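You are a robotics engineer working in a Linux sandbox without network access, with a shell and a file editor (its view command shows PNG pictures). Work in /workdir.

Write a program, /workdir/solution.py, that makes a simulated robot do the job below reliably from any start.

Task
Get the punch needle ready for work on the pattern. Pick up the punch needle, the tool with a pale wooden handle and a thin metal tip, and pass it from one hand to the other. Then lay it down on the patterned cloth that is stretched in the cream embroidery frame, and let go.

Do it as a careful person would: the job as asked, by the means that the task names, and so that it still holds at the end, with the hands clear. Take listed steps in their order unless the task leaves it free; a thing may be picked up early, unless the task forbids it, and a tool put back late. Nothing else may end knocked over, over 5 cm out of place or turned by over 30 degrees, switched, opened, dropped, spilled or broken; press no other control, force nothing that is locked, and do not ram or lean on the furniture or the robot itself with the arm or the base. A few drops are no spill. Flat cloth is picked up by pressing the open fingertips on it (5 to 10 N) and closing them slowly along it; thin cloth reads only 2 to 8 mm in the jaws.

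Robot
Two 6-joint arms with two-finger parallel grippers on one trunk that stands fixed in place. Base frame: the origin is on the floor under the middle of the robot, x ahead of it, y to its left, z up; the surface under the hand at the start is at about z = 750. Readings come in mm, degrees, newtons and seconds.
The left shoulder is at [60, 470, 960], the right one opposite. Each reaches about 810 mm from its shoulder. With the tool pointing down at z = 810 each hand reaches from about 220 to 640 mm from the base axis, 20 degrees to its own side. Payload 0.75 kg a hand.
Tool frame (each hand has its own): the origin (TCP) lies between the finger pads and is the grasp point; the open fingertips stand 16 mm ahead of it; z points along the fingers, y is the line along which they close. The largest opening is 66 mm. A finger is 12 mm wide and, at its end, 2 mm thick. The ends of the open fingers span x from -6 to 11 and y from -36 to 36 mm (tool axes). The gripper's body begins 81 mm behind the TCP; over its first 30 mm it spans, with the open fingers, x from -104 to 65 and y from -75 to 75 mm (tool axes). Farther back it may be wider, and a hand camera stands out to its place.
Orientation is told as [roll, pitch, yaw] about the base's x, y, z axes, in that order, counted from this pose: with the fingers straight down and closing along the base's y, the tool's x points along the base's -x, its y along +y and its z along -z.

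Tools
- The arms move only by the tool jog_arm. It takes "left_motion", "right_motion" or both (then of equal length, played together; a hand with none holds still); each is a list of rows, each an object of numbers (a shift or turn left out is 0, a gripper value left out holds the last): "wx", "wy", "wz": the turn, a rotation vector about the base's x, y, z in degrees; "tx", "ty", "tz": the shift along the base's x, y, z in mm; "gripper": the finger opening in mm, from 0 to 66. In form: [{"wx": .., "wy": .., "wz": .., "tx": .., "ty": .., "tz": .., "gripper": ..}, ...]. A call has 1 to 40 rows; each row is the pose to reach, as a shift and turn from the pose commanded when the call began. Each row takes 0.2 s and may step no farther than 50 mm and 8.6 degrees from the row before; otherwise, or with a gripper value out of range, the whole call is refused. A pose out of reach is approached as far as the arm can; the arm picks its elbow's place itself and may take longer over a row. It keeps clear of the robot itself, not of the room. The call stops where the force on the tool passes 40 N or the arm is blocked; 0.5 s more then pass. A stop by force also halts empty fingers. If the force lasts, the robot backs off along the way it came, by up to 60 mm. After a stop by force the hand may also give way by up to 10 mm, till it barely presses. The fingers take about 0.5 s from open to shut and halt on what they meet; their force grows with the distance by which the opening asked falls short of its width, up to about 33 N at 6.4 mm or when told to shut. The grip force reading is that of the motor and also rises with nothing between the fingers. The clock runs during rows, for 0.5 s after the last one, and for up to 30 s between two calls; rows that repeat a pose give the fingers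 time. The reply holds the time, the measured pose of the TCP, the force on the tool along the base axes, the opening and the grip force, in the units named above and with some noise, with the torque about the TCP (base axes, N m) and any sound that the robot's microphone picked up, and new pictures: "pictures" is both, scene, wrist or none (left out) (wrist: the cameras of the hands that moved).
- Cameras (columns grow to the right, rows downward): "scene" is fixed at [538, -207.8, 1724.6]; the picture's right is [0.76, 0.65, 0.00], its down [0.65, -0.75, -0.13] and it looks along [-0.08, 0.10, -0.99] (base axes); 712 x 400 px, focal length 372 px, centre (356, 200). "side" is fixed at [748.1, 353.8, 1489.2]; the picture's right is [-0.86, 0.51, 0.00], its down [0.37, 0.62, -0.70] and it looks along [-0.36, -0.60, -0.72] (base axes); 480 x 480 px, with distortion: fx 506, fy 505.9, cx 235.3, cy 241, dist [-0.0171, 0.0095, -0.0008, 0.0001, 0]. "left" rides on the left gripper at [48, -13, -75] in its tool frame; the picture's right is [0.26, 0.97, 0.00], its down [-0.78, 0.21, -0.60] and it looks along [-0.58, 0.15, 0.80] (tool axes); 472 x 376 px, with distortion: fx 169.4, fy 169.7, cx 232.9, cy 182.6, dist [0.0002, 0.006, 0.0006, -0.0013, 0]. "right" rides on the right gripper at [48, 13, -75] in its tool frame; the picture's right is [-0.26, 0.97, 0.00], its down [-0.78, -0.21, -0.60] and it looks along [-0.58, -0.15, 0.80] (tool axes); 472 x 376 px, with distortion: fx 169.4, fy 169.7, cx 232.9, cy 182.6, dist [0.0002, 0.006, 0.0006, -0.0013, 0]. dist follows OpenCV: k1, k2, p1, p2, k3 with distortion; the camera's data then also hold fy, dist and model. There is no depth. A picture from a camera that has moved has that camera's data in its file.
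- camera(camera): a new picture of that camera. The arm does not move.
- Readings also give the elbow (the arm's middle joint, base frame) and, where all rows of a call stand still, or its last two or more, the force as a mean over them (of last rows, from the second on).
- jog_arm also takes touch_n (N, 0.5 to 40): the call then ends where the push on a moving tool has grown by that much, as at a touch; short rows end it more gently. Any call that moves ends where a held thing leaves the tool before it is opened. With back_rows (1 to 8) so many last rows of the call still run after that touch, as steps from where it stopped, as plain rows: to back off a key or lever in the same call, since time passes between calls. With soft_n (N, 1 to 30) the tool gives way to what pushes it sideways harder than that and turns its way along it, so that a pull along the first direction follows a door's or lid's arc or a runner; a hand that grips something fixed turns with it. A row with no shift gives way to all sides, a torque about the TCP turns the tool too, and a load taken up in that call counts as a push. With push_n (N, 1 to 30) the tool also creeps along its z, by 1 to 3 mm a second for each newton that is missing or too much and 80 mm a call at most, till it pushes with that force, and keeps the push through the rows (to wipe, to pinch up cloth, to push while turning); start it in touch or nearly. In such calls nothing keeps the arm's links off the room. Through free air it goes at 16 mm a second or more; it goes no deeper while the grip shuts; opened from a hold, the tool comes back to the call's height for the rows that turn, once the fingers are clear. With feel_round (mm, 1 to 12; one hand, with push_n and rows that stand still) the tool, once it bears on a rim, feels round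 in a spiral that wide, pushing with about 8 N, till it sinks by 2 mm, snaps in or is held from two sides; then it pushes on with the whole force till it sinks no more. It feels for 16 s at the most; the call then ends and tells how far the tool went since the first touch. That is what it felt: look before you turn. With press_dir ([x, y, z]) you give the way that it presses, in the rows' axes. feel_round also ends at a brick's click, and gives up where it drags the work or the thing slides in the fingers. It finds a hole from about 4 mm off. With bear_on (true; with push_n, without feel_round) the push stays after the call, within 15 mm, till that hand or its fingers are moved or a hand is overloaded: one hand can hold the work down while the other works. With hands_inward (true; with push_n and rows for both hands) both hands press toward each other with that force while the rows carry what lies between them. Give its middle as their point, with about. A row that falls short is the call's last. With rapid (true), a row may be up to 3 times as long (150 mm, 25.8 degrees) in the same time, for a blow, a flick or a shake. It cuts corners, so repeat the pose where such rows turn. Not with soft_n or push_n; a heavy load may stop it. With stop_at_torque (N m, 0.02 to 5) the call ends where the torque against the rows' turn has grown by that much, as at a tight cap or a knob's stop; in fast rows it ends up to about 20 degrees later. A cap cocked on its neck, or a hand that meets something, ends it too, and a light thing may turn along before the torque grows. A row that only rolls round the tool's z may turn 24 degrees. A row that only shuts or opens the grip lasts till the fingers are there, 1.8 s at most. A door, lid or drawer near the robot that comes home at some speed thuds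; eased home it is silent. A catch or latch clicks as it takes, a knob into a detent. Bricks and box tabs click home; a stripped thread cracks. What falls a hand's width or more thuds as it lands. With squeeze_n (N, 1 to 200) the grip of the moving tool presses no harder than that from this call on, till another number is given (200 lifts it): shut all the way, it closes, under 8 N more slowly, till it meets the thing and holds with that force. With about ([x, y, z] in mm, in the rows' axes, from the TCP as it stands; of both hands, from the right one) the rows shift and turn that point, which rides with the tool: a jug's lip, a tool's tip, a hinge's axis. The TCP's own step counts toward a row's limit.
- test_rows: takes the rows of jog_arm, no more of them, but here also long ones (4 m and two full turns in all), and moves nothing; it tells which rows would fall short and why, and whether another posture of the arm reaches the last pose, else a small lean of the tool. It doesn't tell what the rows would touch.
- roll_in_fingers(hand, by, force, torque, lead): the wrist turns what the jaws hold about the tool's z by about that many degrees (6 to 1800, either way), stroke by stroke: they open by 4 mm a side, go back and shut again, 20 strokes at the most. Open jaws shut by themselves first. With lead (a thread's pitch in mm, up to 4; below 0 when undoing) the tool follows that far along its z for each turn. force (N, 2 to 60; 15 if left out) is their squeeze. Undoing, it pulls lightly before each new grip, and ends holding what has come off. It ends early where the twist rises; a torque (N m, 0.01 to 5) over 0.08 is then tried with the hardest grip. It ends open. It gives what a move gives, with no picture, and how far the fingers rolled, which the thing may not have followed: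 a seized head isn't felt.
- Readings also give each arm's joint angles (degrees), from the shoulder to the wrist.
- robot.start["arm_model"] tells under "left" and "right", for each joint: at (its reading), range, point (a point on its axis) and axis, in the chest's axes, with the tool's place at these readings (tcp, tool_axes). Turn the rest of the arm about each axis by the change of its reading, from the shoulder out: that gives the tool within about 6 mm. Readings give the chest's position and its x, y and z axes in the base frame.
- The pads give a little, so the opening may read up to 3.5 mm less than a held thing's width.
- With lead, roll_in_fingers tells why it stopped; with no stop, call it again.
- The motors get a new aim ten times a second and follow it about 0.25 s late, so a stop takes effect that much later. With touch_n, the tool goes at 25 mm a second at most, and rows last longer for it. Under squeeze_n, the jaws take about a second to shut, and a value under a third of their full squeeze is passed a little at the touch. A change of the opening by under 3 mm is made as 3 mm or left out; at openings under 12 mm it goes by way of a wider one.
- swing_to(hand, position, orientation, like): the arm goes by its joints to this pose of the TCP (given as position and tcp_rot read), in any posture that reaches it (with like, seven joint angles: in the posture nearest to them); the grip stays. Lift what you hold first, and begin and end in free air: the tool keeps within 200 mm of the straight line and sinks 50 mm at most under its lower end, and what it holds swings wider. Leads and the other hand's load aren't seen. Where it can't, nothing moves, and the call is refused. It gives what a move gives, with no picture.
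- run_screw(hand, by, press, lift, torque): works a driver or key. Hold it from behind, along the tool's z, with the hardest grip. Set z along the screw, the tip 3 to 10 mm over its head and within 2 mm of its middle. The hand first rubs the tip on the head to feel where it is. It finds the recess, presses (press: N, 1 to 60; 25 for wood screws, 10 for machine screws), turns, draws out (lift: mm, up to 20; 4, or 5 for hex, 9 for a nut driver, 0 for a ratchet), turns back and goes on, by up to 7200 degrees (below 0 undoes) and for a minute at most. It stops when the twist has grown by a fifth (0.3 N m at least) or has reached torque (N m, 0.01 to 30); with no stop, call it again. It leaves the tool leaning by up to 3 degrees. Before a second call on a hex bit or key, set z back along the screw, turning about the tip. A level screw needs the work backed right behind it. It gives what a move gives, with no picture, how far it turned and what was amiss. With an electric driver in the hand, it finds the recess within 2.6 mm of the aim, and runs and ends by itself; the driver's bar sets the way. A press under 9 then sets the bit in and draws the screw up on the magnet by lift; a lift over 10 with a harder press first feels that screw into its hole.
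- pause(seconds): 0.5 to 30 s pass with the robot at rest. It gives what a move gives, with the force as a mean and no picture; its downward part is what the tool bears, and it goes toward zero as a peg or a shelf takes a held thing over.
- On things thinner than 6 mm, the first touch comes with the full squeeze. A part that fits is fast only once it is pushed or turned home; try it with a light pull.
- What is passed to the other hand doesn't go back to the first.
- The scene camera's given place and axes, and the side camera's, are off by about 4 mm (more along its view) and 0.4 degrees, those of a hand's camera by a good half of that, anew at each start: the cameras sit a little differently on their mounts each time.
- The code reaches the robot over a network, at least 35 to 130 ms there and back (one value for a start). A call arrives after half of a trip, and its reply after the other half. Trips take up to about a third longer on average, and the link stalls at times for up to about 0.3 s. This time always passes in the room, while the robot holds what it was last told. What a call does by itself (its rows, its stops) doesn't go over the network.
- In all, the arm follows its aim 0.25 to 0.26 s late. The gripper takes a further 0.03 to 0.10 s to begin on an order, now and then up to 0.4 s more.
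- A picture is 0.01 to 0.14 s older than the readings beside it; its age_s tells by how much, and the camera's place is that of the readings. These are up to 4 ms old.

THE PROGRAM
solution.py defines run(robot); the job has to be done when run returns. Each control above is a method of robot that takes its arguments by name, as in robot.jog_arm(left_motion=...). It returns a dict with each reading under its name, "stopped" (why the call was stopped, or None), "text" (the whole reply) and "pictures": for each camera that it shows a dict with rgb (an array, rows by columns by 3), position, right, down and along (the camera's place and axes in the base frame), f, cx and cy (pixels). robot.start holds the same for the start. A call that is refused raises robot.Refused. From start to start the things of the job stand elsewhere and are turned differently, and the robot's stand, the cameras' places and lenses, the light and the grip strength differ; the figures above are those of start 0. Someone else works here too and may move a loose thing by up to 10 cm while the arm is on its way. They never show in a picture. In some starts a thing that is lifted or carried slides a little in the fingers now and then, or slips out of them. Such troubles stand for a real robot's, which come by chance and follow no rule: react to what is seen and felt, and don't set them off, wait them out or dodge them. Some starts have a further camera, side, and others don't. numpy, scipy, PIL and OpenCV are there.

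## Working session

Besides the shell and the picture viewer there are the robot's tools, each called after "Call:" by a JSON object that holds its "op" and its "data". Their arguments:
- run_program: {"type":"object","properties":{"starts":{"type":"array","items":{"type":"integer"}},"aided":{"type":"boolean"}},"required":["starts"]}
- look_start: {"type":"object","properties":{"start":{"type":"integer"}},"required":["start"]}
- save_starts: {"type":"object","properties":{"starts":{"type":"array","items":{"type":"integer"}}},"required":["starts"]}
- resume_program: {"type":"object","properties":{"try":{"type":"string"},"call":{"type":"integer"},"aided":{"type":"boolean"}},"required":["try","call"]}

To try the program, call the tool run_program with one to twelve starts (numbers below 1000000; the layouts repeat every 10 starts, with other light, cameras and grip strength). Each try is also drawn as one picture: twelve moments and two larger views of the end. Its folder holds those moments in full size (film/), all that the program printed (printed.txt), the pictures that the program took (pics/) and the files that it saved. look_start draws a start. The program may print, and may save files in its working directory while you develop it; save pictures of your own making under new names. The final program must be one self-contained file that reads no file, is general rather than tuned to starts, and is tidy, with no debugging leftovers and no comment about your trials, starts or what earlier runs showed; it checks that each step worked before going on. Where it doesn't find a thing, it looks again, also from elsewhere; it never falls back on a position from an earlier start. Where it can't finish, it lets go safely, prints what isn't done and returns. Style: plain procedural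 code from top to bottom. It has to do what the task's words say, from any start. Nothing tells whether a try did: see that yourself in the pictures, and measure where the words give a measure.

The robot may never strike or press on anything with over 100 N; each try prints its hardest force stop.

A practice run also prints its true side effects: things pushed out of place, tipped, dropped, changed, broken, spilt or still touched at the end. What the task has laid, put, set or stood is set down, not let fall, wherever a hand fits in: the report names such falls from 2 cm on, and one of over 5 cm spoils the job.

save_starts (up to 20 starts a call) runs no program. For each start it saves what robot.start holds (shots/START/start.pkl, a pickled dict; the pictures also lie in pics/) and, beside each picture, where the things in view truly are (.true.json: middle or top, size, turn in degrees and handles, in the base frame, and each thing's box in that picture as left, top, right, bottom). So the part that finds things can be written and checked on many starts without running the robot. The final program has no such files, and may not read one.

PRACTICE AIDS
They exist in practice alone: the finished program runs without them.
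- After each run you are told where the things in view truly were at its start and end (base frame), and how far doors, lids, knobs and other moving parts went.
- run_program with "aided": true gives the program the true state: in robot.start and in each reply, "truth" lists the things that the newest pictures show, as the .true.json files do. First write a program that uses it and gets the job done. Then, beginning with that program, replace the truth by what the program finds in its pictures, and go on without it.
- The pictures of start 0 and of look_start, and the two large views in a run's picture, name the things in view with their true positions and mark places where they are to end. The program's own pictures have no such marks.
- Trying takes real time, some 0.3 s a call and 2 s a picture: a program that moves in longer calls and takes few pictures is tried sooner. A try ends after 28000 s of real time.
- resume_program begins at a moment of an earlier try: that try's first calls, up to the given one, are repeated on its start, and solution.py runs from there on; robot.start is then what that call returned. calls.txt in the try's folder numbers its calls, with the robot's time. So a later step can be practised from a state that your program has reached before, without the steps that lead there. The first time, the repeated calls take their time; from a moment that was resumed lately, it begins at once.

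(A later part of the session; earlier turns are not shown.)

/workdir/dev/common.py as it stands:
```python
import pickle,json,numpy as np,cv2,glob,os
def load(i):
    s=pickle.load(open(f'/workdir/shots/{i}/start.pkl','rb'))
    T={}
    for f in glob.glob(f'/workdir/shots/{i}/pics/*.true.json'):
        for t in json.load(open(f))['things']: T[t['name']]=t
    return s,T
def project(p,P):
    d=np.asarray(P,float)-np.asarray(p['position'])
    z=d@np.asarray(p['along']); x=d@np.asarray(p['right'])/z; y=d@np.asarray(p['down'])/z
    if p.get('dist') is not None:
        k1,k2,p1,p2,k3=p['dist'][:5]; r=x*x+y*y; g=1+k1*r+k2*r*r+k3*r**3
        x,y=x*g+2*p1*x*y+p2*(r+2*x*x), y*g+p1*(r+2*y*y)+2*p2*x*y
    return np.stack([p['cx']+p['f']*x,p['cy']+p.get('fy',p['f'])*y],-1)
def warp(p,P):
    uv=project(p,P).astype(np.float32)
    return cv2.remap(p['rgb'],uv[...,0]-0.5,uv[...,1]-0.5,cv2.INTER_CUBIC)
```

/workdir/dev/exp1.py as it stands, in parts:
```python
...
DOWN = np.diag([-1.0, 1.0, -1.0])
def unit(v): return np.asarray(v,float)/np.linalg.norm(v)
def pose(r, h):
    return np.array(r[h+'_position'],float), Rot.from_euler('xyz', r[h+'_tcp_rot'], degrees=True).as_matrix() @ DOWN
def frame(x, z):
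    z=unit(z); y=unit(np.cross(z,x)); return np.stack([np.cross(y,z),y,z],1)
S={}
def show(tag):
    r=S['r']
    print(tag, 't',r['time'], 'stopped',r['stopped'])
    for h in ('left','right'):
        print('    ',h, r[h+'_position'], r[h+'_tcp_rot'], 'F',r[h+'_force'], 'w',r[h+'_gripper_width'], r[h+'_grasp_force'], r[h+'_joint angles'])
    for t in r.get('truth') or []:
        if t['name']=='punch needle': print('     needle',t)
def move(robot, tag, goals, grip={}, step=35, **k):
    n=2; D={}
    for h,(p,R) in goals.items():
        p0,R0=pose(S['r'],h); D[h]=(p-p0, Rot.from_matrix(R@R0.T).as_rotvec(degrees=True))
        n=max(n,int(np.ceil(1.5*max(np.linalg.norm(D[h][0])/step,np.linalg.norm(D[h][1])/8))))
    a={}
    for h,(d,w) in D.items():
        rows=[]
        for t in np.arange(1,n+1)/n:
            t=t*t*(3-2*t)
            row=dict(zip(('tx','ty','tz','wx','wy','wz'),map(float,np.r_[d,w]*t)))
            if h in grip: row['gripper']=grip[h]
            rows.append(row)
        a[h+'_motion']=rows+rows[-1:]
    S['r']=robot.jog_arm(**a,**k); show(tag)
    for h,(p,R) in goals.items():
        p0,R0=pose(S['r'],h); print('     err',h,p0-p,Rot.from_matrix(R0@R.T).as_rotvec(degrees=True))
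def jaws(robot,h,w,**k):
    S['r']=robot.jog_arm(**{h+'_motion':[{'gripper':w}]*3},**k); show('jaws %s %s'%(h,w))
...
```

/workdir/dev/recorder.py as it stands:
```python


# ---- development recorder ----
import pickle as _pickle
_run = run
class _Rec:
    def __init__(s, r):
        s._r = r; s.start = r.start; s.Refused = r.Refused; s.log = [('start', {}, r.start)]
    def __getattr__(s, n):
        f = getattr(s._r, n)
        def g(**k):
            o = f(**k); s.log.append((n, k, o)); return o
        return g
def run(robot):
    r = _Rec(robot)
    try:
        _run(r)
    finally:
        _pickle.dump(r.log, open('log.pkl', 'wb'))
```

View /workdir/runs/002_start2/film.png

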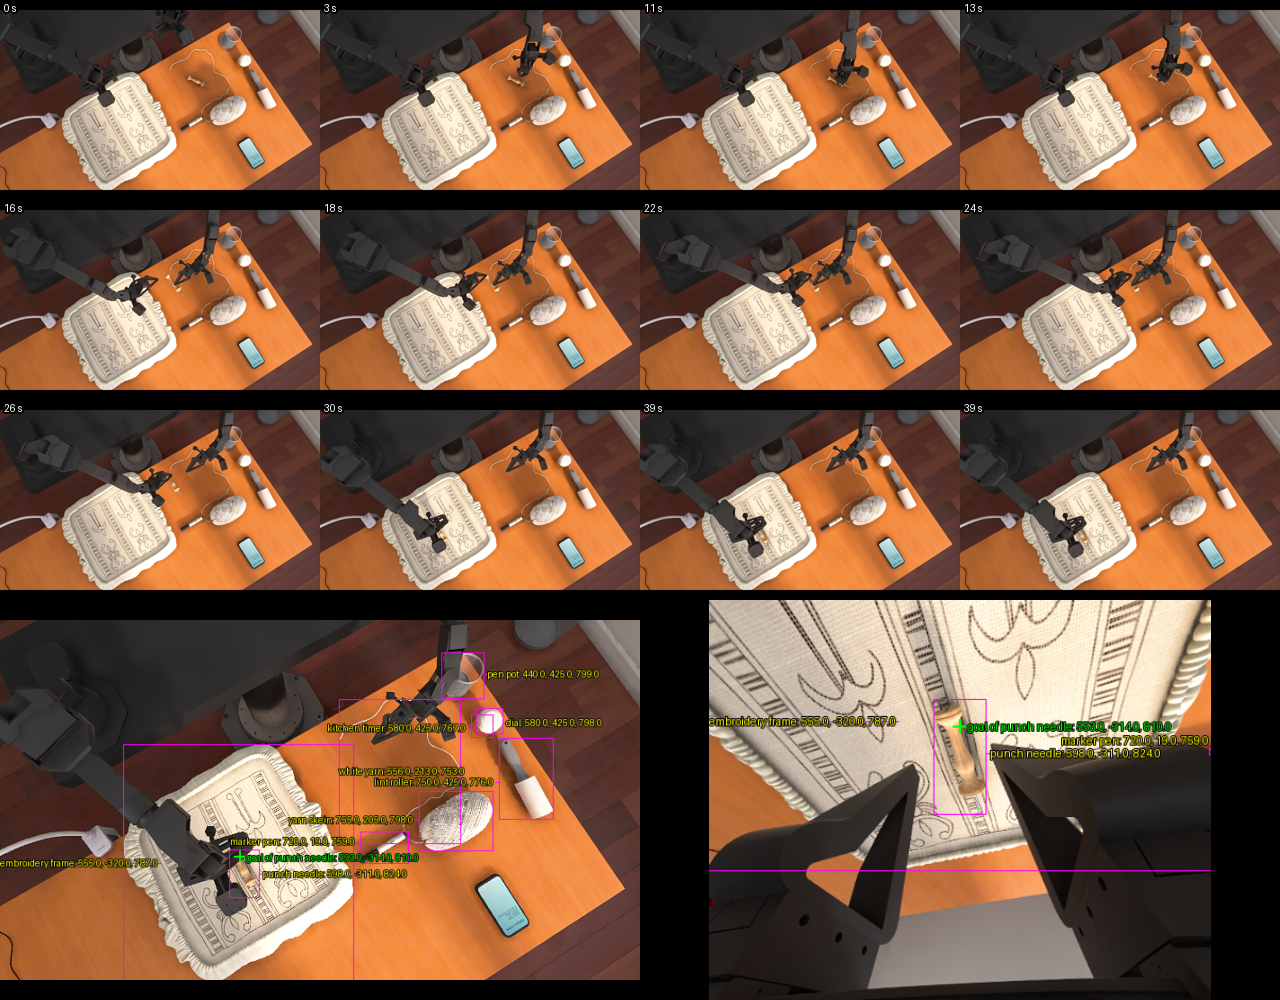

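```bash
cd /workdir; cat > dev/sheet.py <<'EOF'
import sys,cv2,numpy as np,glob
def sheet(ims,cols,out,scale=1):
    h=max(i.shape[0] for i in ims); w=max(i.shape[1] for i in ims)
    rows=(len(ims)+cols-1)//cols
    M=np.zeros((rows*h,cols*w,3),np.uint8)
    for k,i in enumerate(ims): M[k//cols*h:k//cols*h+i.shape[0],k%cols*w:k%cols*w+i.shape[1]]=i
    if scale!=1: M=cv2.resize(M,None,fx=scale,fy=scale,interpolation=cv2.INTER_AREA if scale<1 else cv2.INTER_CUBIC)
    cv2.imwrite(out,M)
if __name__=='__main__':
    d=sys.argv[1]; ims=[]
    for n in sys.argv[3:]:
        i=cv2.imread(f'{d}/pics/{n}.png'); cv2.putText(i,n,(5,15),0,0.5,(0,255,0),1); ims.append(i)
    sheet(ims,int(sys.argv[2]),'/tmp/s.png')
EOF
python3 dev/sheet.py runs/002_start2 3 001_left 003_left 004_left 009_left 010_left 010_right 011_right 012_right 013_right 016_left 017_right 020_right
```

```text
(no output)
```

View /tmp/s.png

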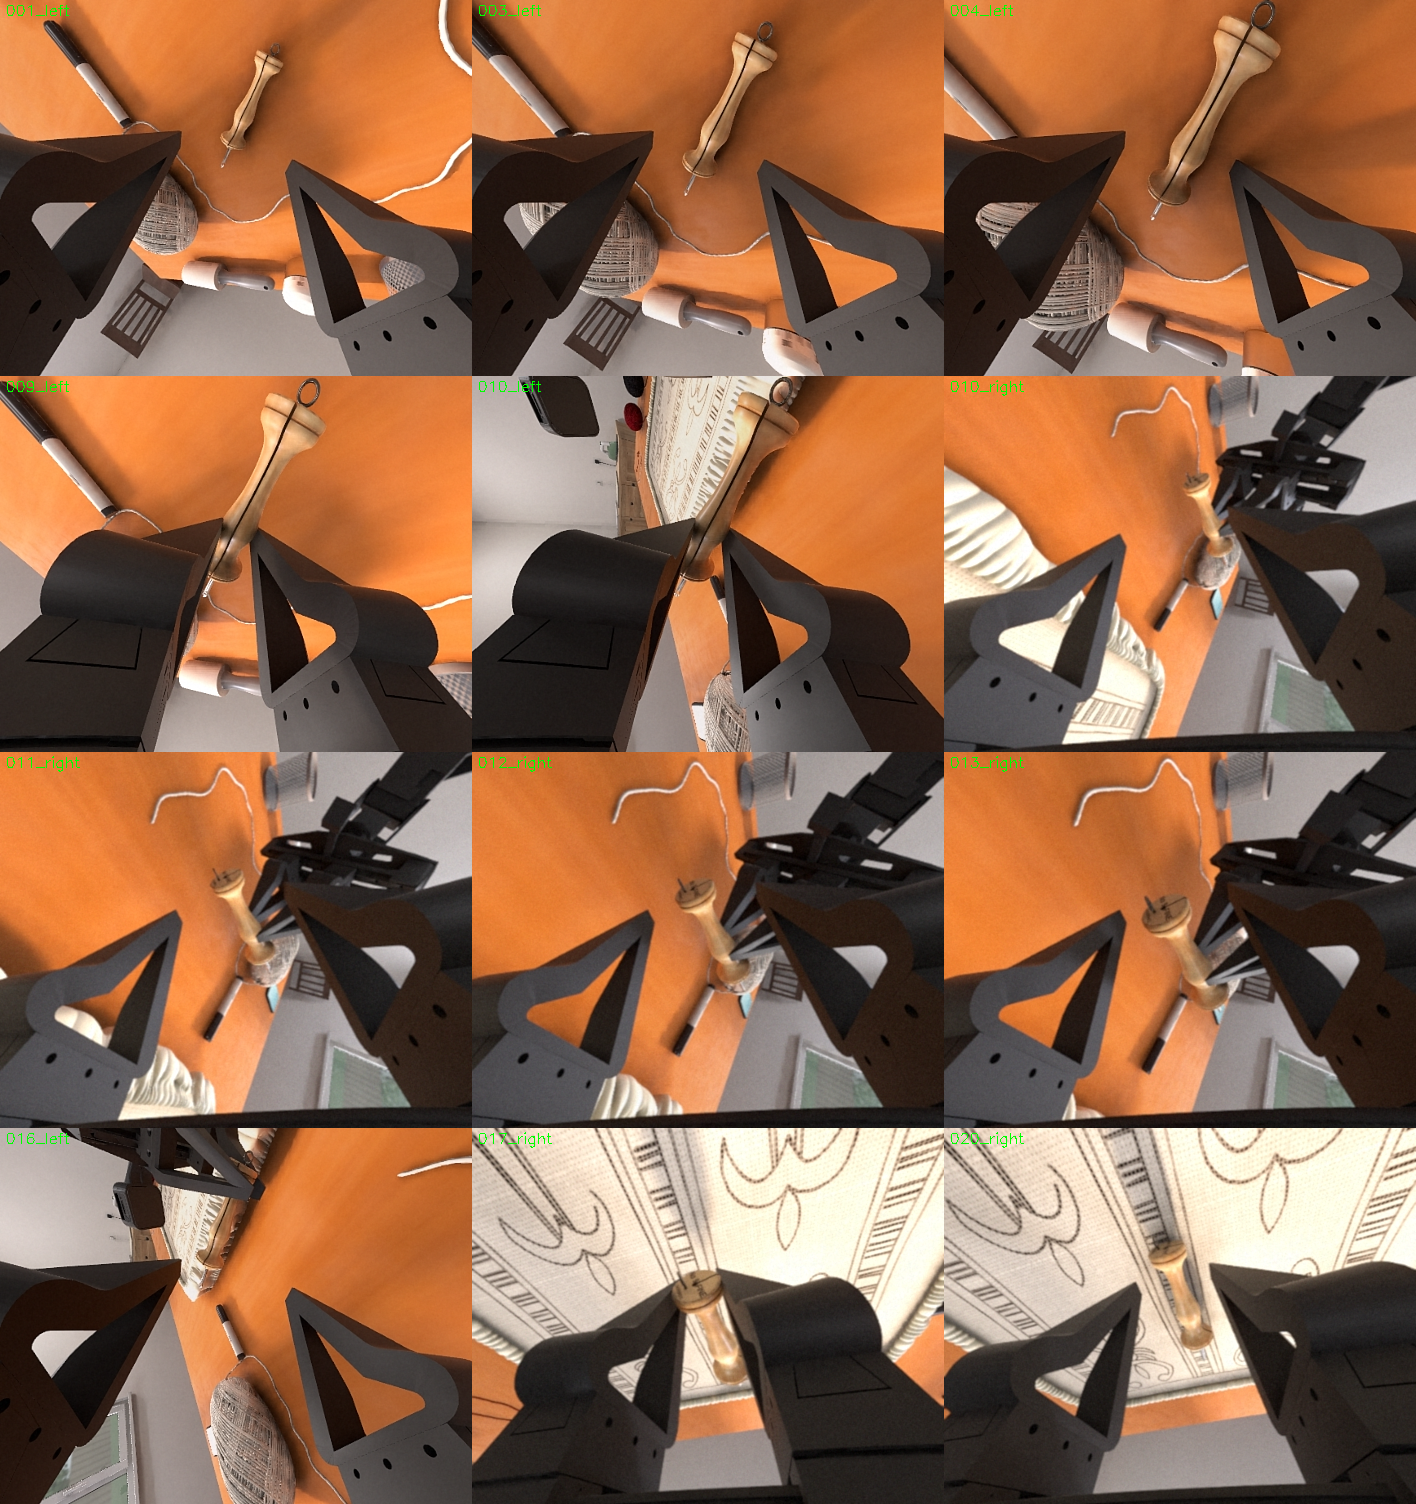

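```bash
cd /workdir; python3 - <<'EOF'
s=open('dev/exp1.py').read()
s=s[:s.index('def run(robot)')]
s=s.replace("def show(tag):\n","def show(tag):\n    S['r']['tag']=tag\n    if S['r']['stopped']: print(tag,S['r']['stopped'])\n    return\n").replace("print('     err'","('     err'")
s+='''
def needle():
    n=[t for t in S['r']['truth'] if t['name']=='punch needle'][0]
    a=np.radians(n['yaw']); return np.array(n['centre']),np.array([np.cos(a),np.sin(a),0])
def plan():
    c,u=needle()
    out=unit((c-[60,470,0])*[1,1,0])
    sg=1 if u@out>0 else -1
    s1,s2=(-36,2) if sg>0 else (2,-36)
    g=c+s1*u
    d=np.linalg.norm((g-[60,470,0])[:2]); st=np.clip((d-545)/200,0,0.7)
    z=out*st+[0,0,-np.sqrt(1-st*st)]
    return g,frame(-sg*u,z),sg*u,s2
def run(robot):
    S['r']=robot.start
    T={t['name']:t for t in robot.start['truth']}
    C=np.array(T['stretched cloth']['top'])
    g,R,u,s2=plan()
    move(robot,'above',{'left':(g-110*R[:,2],R)},pictures='both')
    g,R,u,s2=plan()
    move(robot,'near',{'left':(g-55*R[:,2],R)},pictures='wrist')
    g,R,u,s2=plan()
    move(robot,'near2',{'left':(g-35*R[:,2],R)},grip={'left':50},pictures='wrist')
    g,R,u,s2=plan()
    move(robot,'down',{'left':(g-10*R[:,2],R)},step=15,pictures='wrist')
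    for k in range(3):
        S['r']=robot.jog_arm(left_motion=[{'tz':-4,'gripper':44-5*k}]*2); show('step')
    jaws(robot,'left',0,pictures='wrist')
    p,Rg=pose(S['r'],'left'); ul=Rg.T@u
    move(robot,'lift',{'left':(g+[0,0,100],R)},pictures='wrist')
    H=np.array([C[0]-110,30,875.]); th=np.radians(60)
    ps=-np.arcsin(ul[2])/2
    ex=np.array([np.cos(ps),np.sin(ps),0]); ey=np.cross([0,0,1],ex)
    RL=frame(-ex,-np.sin(th)*ey+[0,0,-np.cos(th)])@frame(-ul,np.cross(-ul,[0,1,0])).T
    th=np.radians(55)
    RR=frame(-ex,np.sin(th)*ey+[0,0,-np.cos(th)])
    G=H+38*ex
    move(robot,'meet',{'left':(H,RL),'right':(G-90*RR[:,2],RR)},pictures='both')
    for d in (50,25,5):
        if S['r']['left_gripper_width']<8:
            robot.camera(camera='scene'); return
        c,u=needle(); G=c+s2*u
        move(robot,'meet%d'%d,{'right':(G-d*RR[:,2],RR)},step=20,pictures='wrist')
    jaws(robot,'right',0,pictures='wrist')
    jaws(robot,'left',60)
    move(robot,'away',{'left':(H-100*RL[:,2],RL)})
    move(robot,'over',{'right':(C+[-20,0,70],DOWN)},pictures='both')
    move(robot,'low',{'right':(C+[-20,0,40],DOWN)})
    move(robot,'low',{'right':(C+[-20,0,35],DOWN)},pictures='wrist')
    for k in range(9):
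        S['r']=robot.jog_arm(right_motion=[{'tz':-4}]*3); show('step')
    jaws(robot,'right',45,pictures='wrist')
    move(robot,'up',{'right':(C+[-20,0,140],DOWN)},pictures='both')
'''
open('dev/exp2.py','w').write(s)
EOF
cat dev/exp2.py dev/recorder.py > solution.py
```

```text
(no output)
```

Call:
{"op": "run_program", "data": {"starts": [0,1,3,4,5,6,7,8,9,12,16,14], "aided": true}}

```text
start 0: the program ran to its end; ended at 46 s after 30 calls; force stops 0; side effects: none; picture: runs/003_start0/film.png
truly, at the start (base frame, mm): punch needle middle [496.0, 45.0, 764.0], turned 151.0 degrees; stretched cloth top [553.0, -264.0, 810.0], turned -90.0 degrees; embroidery frame middle [555.0, -270.0, 787.0], turned -90.0 degrees; white yarn middle [556.0, 263.0, 753.0]
truly, at the end (base frame, mm): punch needle middle [506.0, -265.0, 824.0], turned 179.0 degrees; stretched cloth top [553.0, -264.0, 810.0], turned -90.0 degrees; embroidery frame middle [556.0, -270.0, 787.0], turned -90.0 degrees; white yarn middle [556.0, 263.0, 753.0]; marker pen middle [720.0, 69.0, 759.0], turned -90.0 degrees; yarn skein middle [755.0, 255.0, 798.0], turned -90.0 degrees; pen pot middle [440.0, 475.0, 799.0], turned -90.0 degrees; dial middle [580.0, 475.0, 798.0], turned to 0.0 degrees (shut 0.0, open 355.0); kitchen timer middle [580.0, 475.0, 767.0], turned -70.0 degrees
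truly, parts that move: dial turns from 0 (shut) to 355 (open) degrees: 0 at the start, 0 to 0 on the way, 0 at the end

start 1: the program ran to its end; ended at 46 s after 30 calls; force stops 0; side effects: none; picture: runs/003_start1/film.png
truly, at the start (base frame, mm): punch needle middle [530.0, 60.0, 764.0], turned -46.0 degrees; stretched cloth top [553.0, -314.0, 810.0], turned -90.0 degrees; white yarn middle [556.0, 213.0, 753.0]; embroidery frame middle [555.0, -320.0, 787.0], turned -90.0 degrees; pen pot middle [440.0, 425.0, 799.0], turned -90.0 degrees; marker pen middle [720.0, 19.0, 759.0], turned -90.0 degrees; dial middle [580.0, 425.0, 798.0], turned to 0.0 degrees (shut 0.0, open 355.0); yarn skein middle [755.0, 205.0, 798.0], turned -90.0 degrees; kitchen timer middle [580.0, 425.0, 767.0], turned -70.0 degrees
truly, at the end (base frame, mm): punch needle middle [526.0, -312.0, 824.0], turned -3.0 degrees; stretched cloth top [553.0, -314.0, 810.0], turned -90.0 degrees; embroidery frame middle [555.0, -320.0, 787.0], turned -90.0 degrees; white yarn middle [556.0, 213.0, 753.0]; pen pot middle [440.0, 425.0, 799.0], turned -90.0 degrees; marker pen middle [720.0, 19.0, 759.0], turned -90.0 degrees; yarn skein middle [755.0, 205.0, 798.0], turned -90.0 degrees; dial middle [580.0, 425.0, 798.0], turned to 0.0 degrees (shut 0.0, open 355.0); kitchen timer middle [580.0, 425.0, 767.0], turned -70.0 degrees
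truly, parts that move: dial turns from 0 (shut) to 355 (open) degrees: 0 at the start, 0 to 0 on the way, 0 at the end

start 3: the program ran to its end; ended at 47 s after 30 calls; force stops 0; side effects: none; picture: runs/003_start3/film.png
truly, at the start (base frame, mm): punch needle middle [431.0, 109.0, 764.0], turned -82.0 degrees; stretched cloth top [503.0, -264.0, 810.0], turned -90.0 degrees; embroidery frame middle [505.0, -271.0, 787.0], turned -90.0 degrees; white yarn middle [506.0, 263.0, 753.0]; marker pen middle [670.0, 69.0, 759.0], turned -90.0 degrees
truly, at the end (base frame, mm): punch needle middle [487.0, -266.0, 824.0], turned 2.0 degrees; stretched cloth top [503.0, -264.0, 810.0], turned -90.0 degrees; embroidery frame middle [506.0, -270.0, 787.0], turned -90.0 degrees; white yarn middle [506.0, 263.0, 753.0]; marker pen middle [670.0, 69.0, 759.0], turned -90.0 degrees; yarn skein middle [705.0, 255.0, 798.0], turned -90.0 degrees
truly, parts that move: dial turns from 0 (shut) to 355 (open) degrees: 0 at the start, 0 to 0 on the way, 0 at the end

start 4: the program ran to its end; ended at 48 s after 30 calls; force stops 0; side effects: none; picture: runs/003_start4/film.png
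truly, at the start (base frame, mm): punch needle middle [395.0, 64.0, 764.0], turned 114.0 degrees; stretched cloth top [553.0, -264.0, 810.0], turned -90.0 degrees; embroidery frame middle [555.0, -271.0, 787.0], turned -90.0 degrees; white yarn middle [556.0, 263.0, 753.0]; pen pot middle [440.0, 475.0, 799.0], turned -90.0 degrees
truly, at the end (base frame, mm): punch needle middle [500.0, -265.0, 824.0], turned -176.0 degrees; stretched cloth top [553.0, -264.0, 810.0], turned -90.0 degrees; embroidery frame middle [555.0, -271.0, 787.0], turned -90.0 degrees; white yarn middle [556.0, 263.0, 753.0]; marker pen middle [720.0, 69.0, 759.0], turned -90.0 degrees; pen pot middle [440.0, 475.0, 799.0], turned -90.0 degrees; dial middle [580.0, 475.0, 798.0], turned to 0.0 degrees (shut 0.0, open 355.0); kitchen timer middle [580.0, 475.0, 767.0], turned -70.0 degrees
truly, parts that move: dial turns from 0 (shut) to 355 (open) degrees: 0 at the start, 0 to 0 on the way, 0 at the end

start 5: the program ran to its end; ended at 47 s after 30 calls; force stops 0; side effects: none; picture: runs/003_start5/film.png
truly, at the start (base frame, mm): punch needle middle [475.0, 116.0, 764.0], turned -165.0 degrees; stretched cloth top [553.0, -314.0, 810.0], turned -90.0 degrees; white yarn middle [556.0, 213.0, 753.0]; embroidery frame middle [555.0, -321.0, 787.0], turned -90.0 degrees; pen pot middle [440.0, 425.0, 799.0], turned -90.0 degrees
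truly, at the end (base frame, mm): punch needle middle [507.0, -312.0, 824.0], turned 177.0 degrees; stretched cloth top [553.0, -314.0, 810.0], turned -90.0 degrees; embroidery frame middle [555.0, -321.0, 787.0], turned -90.0 degrees; white yarn middle [556.0, 213.0, 753.0]; pen pot middle [440.0, 425.0, 799.0], turned -90.0 degrees; marker pen middle [720.0, 19.0, 759.0], turned -90.0 degrees; yarn skein middle [755.0, 205.0, 798.0], turned -90.0 degrees; dial middle [580.0, 425.0, 798.0], turned to 0.0 degrees (shut 0.0, open 355.0); kitchen timer middle [580.0, 425.0, 767.0], turned -70.0 degrees
truly, parts that move: dial turns from 0 (shut) to 355 (open) degrees: 0 at the start, 0 to 0 on the way, 0 at the end

start 6: the program ran to its end; ended at 46 s after 30 calls; force stops 0; side effects: none; picture: runs/003_start6/film.png
truly, at the start (base frame, mm): punch needle middle [431.0, 126.0, 764.0], turned 160.0 degrees; stretched cloth top [503.0, -314.0, 810.0], turned -90.0 degrees; embroidery frame middle [505.0, -321.0, 787.0], turned -90.0 degrees; white yarn middle [506.0, 213.0, 753.0]; marker pen middle [670.0, 19.0, 759.0], turned -90.0 degrees; pen pot middle [390.0, 425.0, 799.0], turned -90.0 degrees; yarn skein middle [705.0, 205.0, 798.0], turned -90.0 degrees
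truly, at the end (base frame, mm): punch needle middle [448.0, -314.0, 824.0], turned -179.0 degrees; stretched cloth top [503.0, -316.0, 810.0], turned -90.0 degrees; embroidery frame middle [505.0, -322.0, 787.0], turned -90.0 degrees; white yarn middle [506.0, 213.0, 753.0]; pen pot middle [390.0, 425.0, 799.0], turned -90.0 degrees; marker pen middle [670.0, 19.0, 759.0], turned -90.0 degrees; yarn skein middle [705.0, 205.0, 798.0], turned -90.0 degrees; dial middle [530.0, 425.0, 798.0], turned to 0.0 degrees (shut 0.0, open 355.0); kitchen timer middle [530.0, 425.0, 767.0], turned -70.0 degrees
truly, parts that move: dial turns from 0 (shut) to 355 (open) degrees: 0 at the start, 0 to 0 on the way, 0 at the end

start 7: the program ran to its end; ended at 48 s after 30 calls; force stops 0; side effects: none; picture: runs/003_start7/film.png
truly, at the start (base frame, mm): punch needle middle [444.0, 141.0, 764.0], turned 165.0 degrees; stretched cloth top [503.0, -264.0, 810.0], turned -90.0 degrees; embroidery frame middle [505.0, -271.0, 787.0], turned -90.0 degrees; white yarn middle [506.0, 263.0, 753.0]
truly, at the end (base frame, mm): punch needle middle [453.0, -262.0, 824.0], turned -179.0 degrees; stretched cloth top [503.0, -264.0, 810.0], turned -90.0 degrees; embroidery frame middle [505.0, -271.0, 787.0], turned -90.0 degrees; white yarn middle [506.0, 263.0, 753.0]; marker pen middle [670.0, 69.0, 759.0], turned -90.0 degrees; yarn skein middle [705.0, 255.0, 798.0], turned -90.0 degrees; pen pot middle [390.0, 475.0, 799.0], turned -90.0 degrees; dial middle [530.0, 475.0, 798.0], turned to 0.0 degrees (shut 0.0, open 355.0); kitchen timer middle [530.0, 475.0, 767.0], turned -70.0 degrees
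truly, parts that move: dial turns from 0 (shut) to 355 (open) degrees: 0 at the start, 0 to 0 on the way, 0 at the end

start 8: the program ran to its end; ended at 48 s after 30 calls; force stops 0; side effects: none; picture: runs/003_start8/film.png
truly, at the start (base frame, mm): punch needle middle [544.0, 135.0, 764.0], turned 92.0 degrees; stretched cloth top [603.0, -265.0, 810.0], turned -90.0 degrees; embroidery frame middle [605.0, -271.0, 787.0], turned -90.0 degrees; white yarn middle [606.0, 263.0, 753.0]
truly, at the end (base frame, mm): punch needle middle [554.0, -277.0, 824.0], turned -175.0 degrees; stretched cloth top [603.0, -265.0, 810.0], turned -90.0 degrees; embroidery frame middle [605.0, -271.0, 787.0], turned -90.0 degrees; white yarn middle [606.0, 263.0, 753.0]; marker pen middle [770.0, 69.0, 759.0], turned -90.0 degrees; yarn skein middle [805.0, 255.0, 798.0], turned -90.0 degrees; pen pot middle [490.0, 475.0, 799.0], turned -90.0 degrees
truly, parts that move: dial turns from 0 (shut) to 355 (open) degrees: 0 at the start, 0 to 0 on the way, 0 at the end

start 9: the program ran to its end; ended at 47 s after 30 calls; force stops 0; side effects: none; picture: runs/003_start9/film.png
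truly, at the start (base frame, mm): punch needle middle [557.0, 114.0, 764.0], turned 118.0 degrees; stretched cloth top [553.0, -264.0, 810.0], turned -90.0 degrees; embroidery frame middle [555.0, -271.0, 787.0], turned -90.0 degrees; white yarn middle [556.0, 263.0, 753.0]; pen pot middle [440.0, 475.0, 799.0], turned -90.0 degrees
truly, at the end (base frame, mm): punch needle middle [495.0, -265.0, 824.0], turned 179.0 degrees; stretched cloth top [553.0, -265.0, 810.0], turned -90.0 degrees; embroidery frame middle [555.0, -271.0, 787.0], turned -90.0 degrees; white yarn middle [556.0, 263.0, 753.0]; marker pen middle [720.0, 69.0, 759.0], turned -90.0 degrees; pen pot middle [440.0, 475.0, 799.0], turned -90.0 degrees; yarn skein middle [755.0, 255.0, 798.0], turned -90.0 degrees; dial middle [580.0, 475.0, 798.0], turned to 0.0 degrees (shut 0.0, open 355.0); kitchen timer middle [580.0, 475.0, 767.0], turned -70.0 degrees
truly, parts that move: dial turns from 0 (shut) to 355 (open) degrees: 0 at the start, 0 to 0 on the way, 0 at the end

start 12: the program ran to its end; ended at 45 s after 30 calls; force stops 0; side effects: none; picture: runs/003_start12/film.png
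truly, at the start (base frame, mm): punch needle middle [552.0, 162.0, 764.0], turned 34.0 degrees; stretched cloth top [553.0, -314.0, 810.0], turned -90.0 degrees; white yarn middle [556.0, 213.0, 753.0]; embroidery frame middle [555.0, -321.0, 787.0], turned -90.0 degrees; pen pot middle [440.0, 425.0, 799.0], turned -90.0 degrees; dial middle [580.0, 425.0, 798.0], turned to 0.0 degrees (shut 0.0, open 355.0); kitchen timer middle [580.0, 425.0, 767.0], turned -70.0 degrees; marker pen middle [720.0, 19.0, 759.0], turned -90.0 degrees; yarn skein middle [755.0, 205.0, 798.0], turned -90.0 degrees
truly, at the end (base frame, mm): punch needle middle [529.0, -310.0, 824.0], turned -1.0 degrees; stretched cloth top [553.0, -314.0, 810.0], turned -90.0 degrees; embroidery frame middle [555.0, -321.0, 787.0], turned -90.0 degrees; white yarn middle [556.0, 213.0, 753.0]; pen pot middle [440.0, 425.0, 799.0], turned -90.0 degrees; marker pen middle [720.0, 19.0, 759.0], turned -90.0 degrees; yarn skein middle [755.0, 205.0, 798.0], turned -90.0 degrees; dial middle [580.0, 425.0, 798.0], turned to 0.0 degrees (shut 0.0, open 355.0); kitchen timer middle [580.0, 425.0, 767.0], turned -70.0 degrees
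truly, parts that move: dial turns from 0 (shut) to 355 (open) degrees: 0 at the start, 0 to 0 on the way, 0 at the end

start 16: the program ran to its end; ended at 47 s after 30 calls; force stops 0; side effects: none; picture: runs/003_start16/film.png
truly, at the start (base frame, mm): punch needle middle [431.0, 126.0, 764.0], turned 160.0 degrees; stretched cloth top [503.0, -314.0, 810.0], turned -90.0 degrees; embroidery frame middle [505.0, -321.0, 787.0], turned -90.0 degrees; white yarn middle [506.0, 213.0, 753.0]; pen pot middle [390.0, 425.0, 799.0], turned -90.0 degrees; marker pen middle [670.0, 19.0, 759.0], turned -90.0 degrees; dial middle [530.0, 425.0, 798.0], turned to 0.0 degrees (shut 0.0, open 355.0); yarn skein middle [705.0, 205.0, 798.0], turned -90.0 degrees
truly, at the end (base frame, mm): punch needle middle [449.0, -316.0, 824.0], turned -179.0 degrees; stretched cloth top [503.0, -318.0, 810.0], turned -90.0 degrees; embroidery frame middle [505.0, -324.0, 787.0], turned -90.0 degrees; white yarn middle [506.0, 213.0, 753.0]; pen pot middle [390.0, 425.0, 799.0], turned -90.0 degrees; marker pen middle [670.0, 19.0, 759.0], turned -90.0 degrees; yarn skein middle [705.0, 205.0, 798.0], turned -90.0 degrees; dial middle [530.0, 425.0, 798.0], turned to 0.0 degrees (shut 0.0, open 355.0); kitchen timer middle [530.0, 425.0, 767.0], turned -70.0 degrees
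truly, parts that move: dial turns from 0 (shut) to 355 (open) degrees: 0 at the start, 0 to 0 on the way, 0 at the end

start 14: the program ran to its end; ended at 46 s after 30 calls; force stops 0; side effects: none; picture: runs/003_start14/film.png
truly, at the start (base frame, mm): punch needle middle [395.0, 64.0, 764.0], turned 114.0 degrees; stretched cloth top [553.0, -264.0, 810.0], turned -90.0 degrees; embroidery frame middle [555.0, -270.0, 787.0], turned -90.0 degrees; white yarn middle [556.0, 263.0, 753.0]; marker pen middle [720.0, 69.0, 759.0], turned -90.0 degrees
truly, at the end (base frame, mm): punch needle middle [496.0, -264.0, 824.0], turned -177.0 degrees; stretched cloth top [553.0, -264.0, 810.0], turned -90.0 degrees; embroidery frame middle [555.0, -270.0, 787.0], turned -90.0 degrees; white yarn middle [556.0, 263.0, 753.0]; marker pen middle [720.0, 69.0, 759.0], turned -90.0 degrees; yarn skein middle [755.0, 255.0, 798.0], turned -90.0 degrees; pen pot middle [440.0, 475.0, 799.0], turned -90.0 degrees; dial middle [580.0, 475.0, 798.0], turned to 0.0 degrees (shut 0.0, open 355.0); kitchen timer middle [580.0, 475.0, 767.0], turned -70.0 degrees
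truly, parts that move: dial turns from 0 (shut) to 355 (open) degrees: 0 at the start, 0 to 0 on the way, 0 at the end
```

```bash
cd /workdir; cat >> dev/common.py <<'EOF'
from scipy.spatial.transform import Rotation as Rot
np.set_printoptions(precision=1,suppress=True,linewidth=200)
DOWN=np.diag([-1.,1,-1])
def log(d): return pickle.load(open(f'/workdir/runs/{d}/log.pkl','rb'))
def pose(r,h): return np.array(r[h+'_position'],float), Rot.from_euler('xyz', r[h+'_tcp_rot'], degrees=True).as_matrix() @ DOWN
def thing(r,name='punch needle'):
    for t in r.get('truth') or []:
        if t['name']==name: return t
def true_needle(r):
    n=thing(r)
    if n is None: return None,None
    a=np.radians(n['yaw']); return np.array(n['centre']),np.array([np.cos(a),np.sin(a),0])
EOF
cd dev; python3 - <<'EOF'
from common import *
for s in [16,9]:
    print('start',s)
    for k,(n,a,r) in enumerate(log(f'003_start{s}')):
        if 'left_position' not in r: continue
        h='left' if k<10 else 'right'
        p,R=pose(r,h); c,u=true_needle(r); f=thing(r,'embroidery frame')
        print(k,r.get('tag'),p,np.array(r[h+'_force']),r[h+'_gripper_width'],c,(c-p)@R if c is not None else None,f and f['centre'][:2])
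print()
for s in [0,1,3,4,5,6,7,8,9,12,16,14]:
    L=log(f'003_start{s}')
    print(s,'pick z',np.array([L[k][2]['left_position'][2] for k in range(4,9)]),'fz',np.array([L[k][2]['left_force'][2] for k in range(3,9)]),'w',L[8][2]['left_gripper_width'],L[14][2]['right_gripper_width'],L[17][2]['right_gripper_width'],L[8][2]['left_grasp_force'])
    print('   z ',np.array([L[k][2]['right_position'][2] for k in range(19,30)]))
    print('   nz',np.array([true_needle(L[k][2])[0][2] for k in range(19,30)]))
    print('   fz',np.array([L[k][2]['right_force'][2] for k in range(19,30)]), 'maxF',max(np.linalg.norm(r[h+'_force']) for _,_,r in L for h in ('left','right')).round())
EOF
```

```text
start 16
0 None [ 340.4   98.2 1027.3] [ 0.1 -0.2  0.1] 66.0 [431. 126. 764.] [-92.4  25.2 262.9] [505.0, -321.0]
1 above [425.7 128.5 878.5] [-6.4  6.1  2.7] 66.0 [431. 126. 764.] [ -6.    0.4 114.5] [505.0, -321.0]
2 near [431.5 126.5 822. ] [ 3.1 -2.8  5.2] 66.0 [431. 126. 764.] [ 0.8 -0.3 58. ] [505.0, -321.0]
3 near2 [429.3 127.2 797.9] [ 3.  -1.5  4.7] 50.1 [431. 126. 764.] [-2.  -0.5 33.9] [505.0, -321.0]
4 down [428.7 126.7 774.3] [ 2.1 -1.1  4.4] 50.1 [431. 126. 764.] [-2.4  0.1 10.3] [505.0, -321.0]
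5 step [427.7 127.7 768.9] [-3.5  3.7  5.2] 43.9 [431. 126. 764.] [-3.7 -0.5  4.9] [505.0, -321.0]
6 step [428.5 126.8 765.6] [-7.3  7.9  5.3] 39.1 [431. 126. 764.] [-2.6  0.1  1.6] [505.0, -321.0]
7 step [428.7 127.8 765.5] [-6.   6.1  9.8] 34.6 [431. 126. 764.] [-2.8 -0.9  1.5] [505.0, -321.0]
8 jaws left 0 [431.  130.2 765.3] [-6.3 10.  10.1] 15.5 [435. 130. 764.] [-3.8  1.1  1.3] [505.0, -321.0]
9 lift [423.6 127.5 837.7] [ 1.2 -0.1 -9.2] 15.5 [427. 127. 836.] [-3.4  0.7  1.6] [505.0, -321.0]
10 meet [428.  -44.9 925.4] [-12.1  -8.7   2.5] 66.0 [409.  31. 888.] [19.3 13.  83.5] [505.0, -321.0]
11 meet50 [446.3  -9.1 915.4] [-12.3 -10.4   1.5] 66.0 [408.  31. 888.] [38.5  0.3 48.4] [505.0, -321.0]
12 meet25 [444.2  13.1 902. ] [-12.1 -12.9   2.2] 66.0 [408.  31. 887.] [36.1 -2.1 23.4] [505.0, -321.0]
13 meet5 [443.4  28.5 889.8] [-12.7 -13.2   2.1] 66.0 [408.  31. 887.] [35.4 -0.8  3.6] [505.0, -321.0]
14 jaws right 0 [443.9  28.9 890.2] [-5.  -7.3  3.5] 10.4 [408.  31. 887.] [35.9 -0.9  3.4] [505.0, -321.0]
15 jaws left 60 [444.3  29.3 890.4] [-5.1 -5.4  3.4] 10.1 [408.  31. 888.] [36.3 -0.6  2.6] [505.0, -321.0]
16 away [444.3  29.4 890.2] [-5.1 -5.3  3.2] 10.1 [408.  32. 888.] [36.3  0.1  3.2] [505.0, -321.0]
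17 over [ 481.6 -312.1  871.8] [12.4  5.   0.2] 10.1 [ 445. -311.  870.] [36.5  1.4  3. ] [505.0, -321.0]
18 low [ 483.8 -315.   859.1] [7.  2.4 1.4] 10.1 [ 448. -313.  856.] [35.8  2.   2.7] [505.0, -321.0]
19 low [ 483.9 -314.4  850.9] [-1.5 -0.7  3.7] 10.1 [ 448. -313.  848.] [35.9  1.3  2.3] [505.0, -321.0]
20 step [ 484.5 -314.1  848.3] [1.8 0.8 4.9] 10.1 [ 449. -312.  845.] [35.6  2.   2.7] [505.0, -321.0]
21 step [ 484.9 -313.9  843.6] [3.6 0.9 4.9] 10.1 [ 449. -312.  840.] [36.   1.8  3. ] [505.0, -321.0]
22 step [ 484.7 -313.9  839.7] [2.4 1.4 5.2] 10.1 [ 449. -312.  836.] [35.8  1.8  3.1] [505.0, -321.0]
23 step [ 484.6 -313.9  835.6] [3.2 0.9 5. ] 10.1 [ 449. -312.  832.] [35.7  1.8  3. ] [505.0, -321.0]
24 step [ 484.8 -313.8  831.9] [1.2 0.5 5.1] 10.1 [ 449. -312.  829.] [35.8  1.7  2.3] [505.0, -321.0]
25 step [ 485.  -313.9  827.7] [2.4 1.  5.3] 10.1 [ 449. -312.  824.] [36.1  1.8  3.1] [505.0, -321.0]
26 step [ 484.9 -313.6  825. ] [4.4 0.2 7.3] 10.1 [ 449. -312.  822.] [36.   1.5  2.3] [505.0, -321.0]
27 step [ 485.3 -313.7  821.6] [3.7 1.4 7.8] 10.0 [ 449. -312.  819.] [36.3  1.6  1.9] [505.0, -321.0]
28 step [ 485.6 -313.6  818.8] [ 3.6 -0.1 12.3] 10.0 [ 449. -312.  817.] [36.6  1.5  0.9] [505.0, -321.0]
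29 jaws right 45 [ 485.9 -311.1  822.4] [-2.3  1.3 -1.1] 44.9 [ 449. -316.  820.] [37.  -4.9  1.3] [505.0, -324.0]
30 up [ 478.4 -317.5  923.4] [-1.4  0.2 -8.7] 45.0 [ 449. -316.  824.] [ 24.5   3.4 100.7] [505.0, -324.0]
start 9
0 None [ 332.7  121.1 1039.3] [ 0.7 -0.8  0.2] 65.9 [557. 114. 764.] [-226.7   -9.6  273.2] [555.0, -271.0]
1 above [521.5 138.3 868.6] [-15.4   9.6   1.6] 65.9 [557. 114. 764.] [ -6.5   7.2 112.7] [555.0, -271.0]
2 near [540.9 127.8 814.7] [-15.5  10.6   3.5] 65.9 [557. 114. 764.] [-4.1  0.4 54.8] [555.0, -271.0]
3 near2 [547.6 124.3 798.7] [-15.9  12.4   3.1] 49.9 [557. 114. 764.] [-3.  -1.9 37.2] [555.0, -271.0]
4 down [554.3 117.7 774.1] [-17.8  13.4   7.5] 49.9 [557. 114. 764.] [-1.4 -0.9 11. ] [555.0, -271.0]
5 step [555.3 116.1 773.5] [-12.4  10.7   9.1] 44.2 [557. 114. 764.] [ 0.3 -1.   9.8] [555.0, -271.0]
6 step [555.5 115.9 772.8] [-16.5  11.7  12.2] 39.4 [557. 114. 764.] [ 0.3 -0.9  9.1] [555.0, -271.0]
7 step [556.3 114.7 772.3] [-20.8  14.3  16.7] 34.6 [557. 114. 764.] [ 1.6 -1.   8.1] [555.0, -271.0]
8 jaws left 0 [557.3 112.9 770.2] [-15.2  10.6  12.4] 18.2 [553. 110. 764.] [ 1.1 -6.1  5.2] [555.0, -271.0]
9 lift [550.6 120.1 825.5] [-1.2  1.2 -8.8] 18.2 [548. 119. 819.] [ 1.7 -3.6  5.9] [555.0, -271.0]
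10 meet [467.  -52.1 924.3] [-10.2  -8.    3. ] 65.9 [424.  15. 870.] [ 53.8 -10.3  79.4] [555.0, -271.0]
11 meet50 [454.  -27.4 901.8] [-3.2 -4.3  5.1] 65.9 [424.  15. 870.] [36.4 -4.7 48.6] [555.0, -271.0]
12 meet25 [457.4  -9.7 882.4] [-13.2 -10.5   2.9] 65.9 [423.  15. 870.] [37.9  0.8 22.6] [555.0, -271.0]
13 meet5 [457.4   6.1 872.9] [-11.4 -12.    3.5] 65.9 [423.  15. 870.] [35.3 -0.5  4.6] [555.0, -271.0]
14 jaws right 0 [455.7   8.1 871.1] [-9.5 -7.3  4.8] 11.5 [426.  17. 871.] [30.7  2.4  3.7] [555.0, -271.0]
15 jaws left 60 [455.9   8.2 871.2] [-7.5 -6.5  2.8] 11.5 [426.  18. 871.] [31.   2.9  4.5] [555.0, -271.0]
16 away [456.3   8.5 871.3] [-9.8 -8.6  3.4] 11.5 [427.  18. 872.] [30.4  3.3  3.8] [555.0, -271.0]
17 over [ 532.5 -261.4  881.9] [-19.6  -6.8  -1.6] 11.5 [ 492. -264.  874.] [40.5 -2.3  7.9] [555.0, -271.0]
18 low [ 534.4 -263.8  855. ] [2.8 0.6 5.5] 11.5 [ 494. -266.  847.] [40.5 -2.1  7.7] [555.0, -271.0]
19 low [ 533.1 -264.4  845.1] [4.1 2.2 4.6] 11.5 [ 492. -267.  837.] [41.1 -2.5  8.2] [555.0, -271.0]
20 step [ 533.1 -264.4  840.2] [ 0.7 -0.1  3.8] 11.5 [ 492. -267.  833.] [41.1 -2.5  7.4] [555.0, -271.0]
21 step [ 533.6 -264.1  837.5] [3.3 0.7 5.9] 11.5 [ 493. -266.  830.] [40.6 -1.8  7.6] [555.0, -271.0]
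22 step [ 534.  -264.1  835.3] [3.3 1.  5.9] 11.5 [ 493. -266.  827.] [41.  -1.8  8.3] [555.0, -271.0]
23 step [ 533.9 -264.   832.8] [2.9 1.7 8.7] 11.5 [ 493. -266.  824.] [40.9 -1.9  8.8] [555.0, -271.0]
24 step [ 533.7 -263.8  830. ] [2.1 1.7 8.1] 11.5 [ 493. -266.  818.] [40.7 -2.1 11.9] [555.0, -271.0]
25 step [ 534.1 -263.5  827.6] [ 4.   2.4 12. ] 11.5 [ 493. -266.  816.] [41.2 -2.4 11.3] [555.0, -271.0]
26 step [ 534.7 -263.3  826.9] [ 0.1  1.2 15. ] 11.5 [ 494. -265.  816.] [40.8 -1.6 10.5] [555.0, -271.0]
27 step [ 535.1 -263.1  825.8] [-0.1  0.2 16.6] 11.5 [ 494. -265.  816.] [41.2 -1.8  9.3] [555.0, -271.0]
28 step [ 535.6 -262.8  823.1] [ 0.6  1.3 19.7] 11.5 [ 495. -265.  815.] [40.7 -2.1  7.4] [555.0, -270.0]
29 jaws right 45 [ 534.8 -258.7  817.9] [ 1.6  2.2 11.6] 44.8 [ 495. -265.  816.] [39.8 -6.3  1.2] [555.0, -271.0]
30 up [ 527.7 -268.6  915.7] [-1.6 -1.1 -8.6] 45.4 [ 495. -265.  824.] [27.4  6.3 93.3] [555.0, -271.0]

0 pick z [773.7 770.4 769.4 769.1 768.2] fz [ 4.8  5.   5.2  7.4 11.1  7.7] w 17.8 9.9 9.9 32.7
   z  [847.3 846.2 844.3 842.8 841.6 840.2 837.7 835.1 830.6 826.6 826. ]
   nz [848. 847. 845. 843. 841. 840. 837. 835. 830. 826. 823.]
   fz [-0.2  0.7  0.9  0.9  3.3  3.1  5.1  5.8  5.8 11.3 10.3] maxF 24.0
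1 pick z [773.9 770.8 769.9 769.9 769.8] fz [ 2.8  4.9  4.6  8.1 12.2  9.5] w 9.5 16.9 16.0 32.6
   z  [851.  850.1 848.  847.  842.9 838.6 835.3 832.7 830.3 827.9 824. ]
   nz [840. 839. 837. 836. 832. 827. 824. 822. 819. 817. 821.]
   fz [1.5 3.1 4.7 5.3 5.6 4.5 5.9 7.6 8.9 9.6 4. ] maxF 26.0
3 pick z [773.8 770.  767.2 766.7 766.3] fz [ 5.5  5.1  4.5  9.  15.9 11.7] w 9.3 17.5 17.5 32.1
   z  [854.7 852.5 849.5 844.4 840.4 837.2 832.7 829.6 825.8 823.5 821.9]
   nz [851. 848. 846. 841. 837. 833. 829. 826. 822. 820. 819.]
   fz [ 4.1  5.9  5.2  4.1  4.6  5.2  4.5  5.7  5.7  7.6 13.1] maxF 20.0
4 pick z [773.1 768.8 767.6 767.4 767.3] fz [ 5.7  5.7  4.6  7.7 13.2 11.5] w 16.0 9.9 9.4 32.9
   z  [849.5 846.9 846.7 845.4 844.  842.5 841.1 836.3 831.9 828.5 827.1]
   nz [849. 846. 846. 844. 843. 841. 839. 835. 830. 827. 824.]
   fz [0.  0.2 0.4 1.8 2.9 3.6 4.8 4.1 3.5 5.5 3.1] maxF 23.0
5 pick z [774.6 769.5 765.3 765.1 765.1] fz [ 4.2  5.2  4.3  6.  10.4  7.7] w 15.0 10.1 10.1 33.7
   z  [854.  853.4 851.1 848.2 844.8 840.6 836.8 833.8 829.4 826.5 826.2]
   nz [852. 851. 849. 846. 843. 838. 834. 831. 827. 824. 824.]
   fz [1.2 4.2 4.7 5.3 5.5 6.4 5.5 5.8 5.8 6.4 0.3] maxF 25.0
6 pick z [774.2 768.4 765.7 765.5 765.5] fz [ 5.4  5.   5.6  7.1 12.2  9.9] w 15.3 10.3 9.9 33.0
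   z  [852.  847.2 843.6 840.2 835.9 831.5 828.1 824.7 821.4 819.4 822.8]
   nz [848. 844. 840. 836. 832. 828. 824. 822. 819. 817. 821.]
   fz [ 5.6  4.7  5.5  5.2  4.9  5.4  6.2  5.9 11.4 18.2 10.6] maxF 19.0
7 pick z [772.6 769.7 765.7 765.2 765.4] fz [ 5.5  5.5  5.7  4.5 12.2  9.4] w 16.0 9.2 9.2 33.2
   z  [851.5 849.7 849.2 847.2 846.4 842.7 838.9 834.9 831.1 827.2 827. ]
   nz [849. 847. 846. 845. 843. 840. 836. 832. 828. 824. 824.]
   fz [0.  1.7 2.9 3.2 5.5 5.1 5.2 5.3 5.7 7.2 0.7] maxF 20.0
8 pick z [773.3 769.4 768.4 768.  766.9] fz [ 4.   5.3  4.8  6.8 11.3  6.9] w 18.9 8.9 8.5 20.4
   z  [847.  847.  844.9 843.4 841.5 840.7 836.7 836.4 835.7 834.4 832.9]
   nz [848. 848. 846. 845. 842. 842. 837. 837. 836. 835. 824.]
   fz [-0.2  0.1  0.2  0.4  1.4  3.   2.3  2.6  4.6  4.6  5. ] maxF 30.0
9 pick z [774.1 773.5 772.8 772.3 770.2] fz [ 3.1  7.5  9.1 12.2 16.7 12.4] w 18.2 11.5 11.5 25.1
   z  [845.1 840.2 837.5 835.3 832.8 830.  827.6 826.9 825.8 823.1 817.9]
   nz [837. 833. 830. 827. 824. 818. 816. 816. 816. 815. 816.]
   fz [ 4.6  3.8  5.9  5.9  8.7  8.1 12.  15.  16.6 19.7 11.6] maxF 30.0
12 pick z [770.8 767.  766.6 766.3 764.5] fz [ 5.   3.4  5.3  9.6 13.9 10.1] w 9.2 17.8 17.4 33.3
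   z  [853.4 850.2 849.1 848.  845.5 841.7 838.8 834.6 831.  828.4 825.1]
   nz [846. 843. 842. 841. 838. 834. 831. 827. 823. 821. 823.]
   fz [0.3 1.1 3.9 4.6 5.1 5.6 5.7 6.  6.2 7.8 0.2] maxF 23.0
16 pick z [774.3 768.9 765.6 765.5 765.3] fz [ 4.7  4.4  5.2  5.3  9.8 10.1] w 15.5 10.4 10.1 20.9
   z  [850.9 848.3 843.6 839.7 835.6 831.9 827.7 825.  821.6 818.8 822.4]
   nz [848. 845. 840. 836. 832. 829. 824. 822. 819. 817. 820.]
   fz [ 3.7  4.9  4.9  5.2  5.   5.1  5.3  7.3  7.8 12.3 -1.1] maxF 18.0
14 pick z [771.8 767.4 767.5 767.2 767. ] fz [ 5.6  5.   7.4 10.5 15.4 13.3] w 22.5 11.9 11.5 24.1
   z  [847.6 846.7 845.3 843.8 843.  840.5 837.1 833.5 831.1 828.8 826.4]
   nz [840. 839. 837. 835. 834. 832. 828. 825. 822. 820. 824.]
   fz [0.7 0.7 1.8 3.2 4.2 2.7 4.5 6.8 6.1 7.9 4.7] maxF 23.0
```

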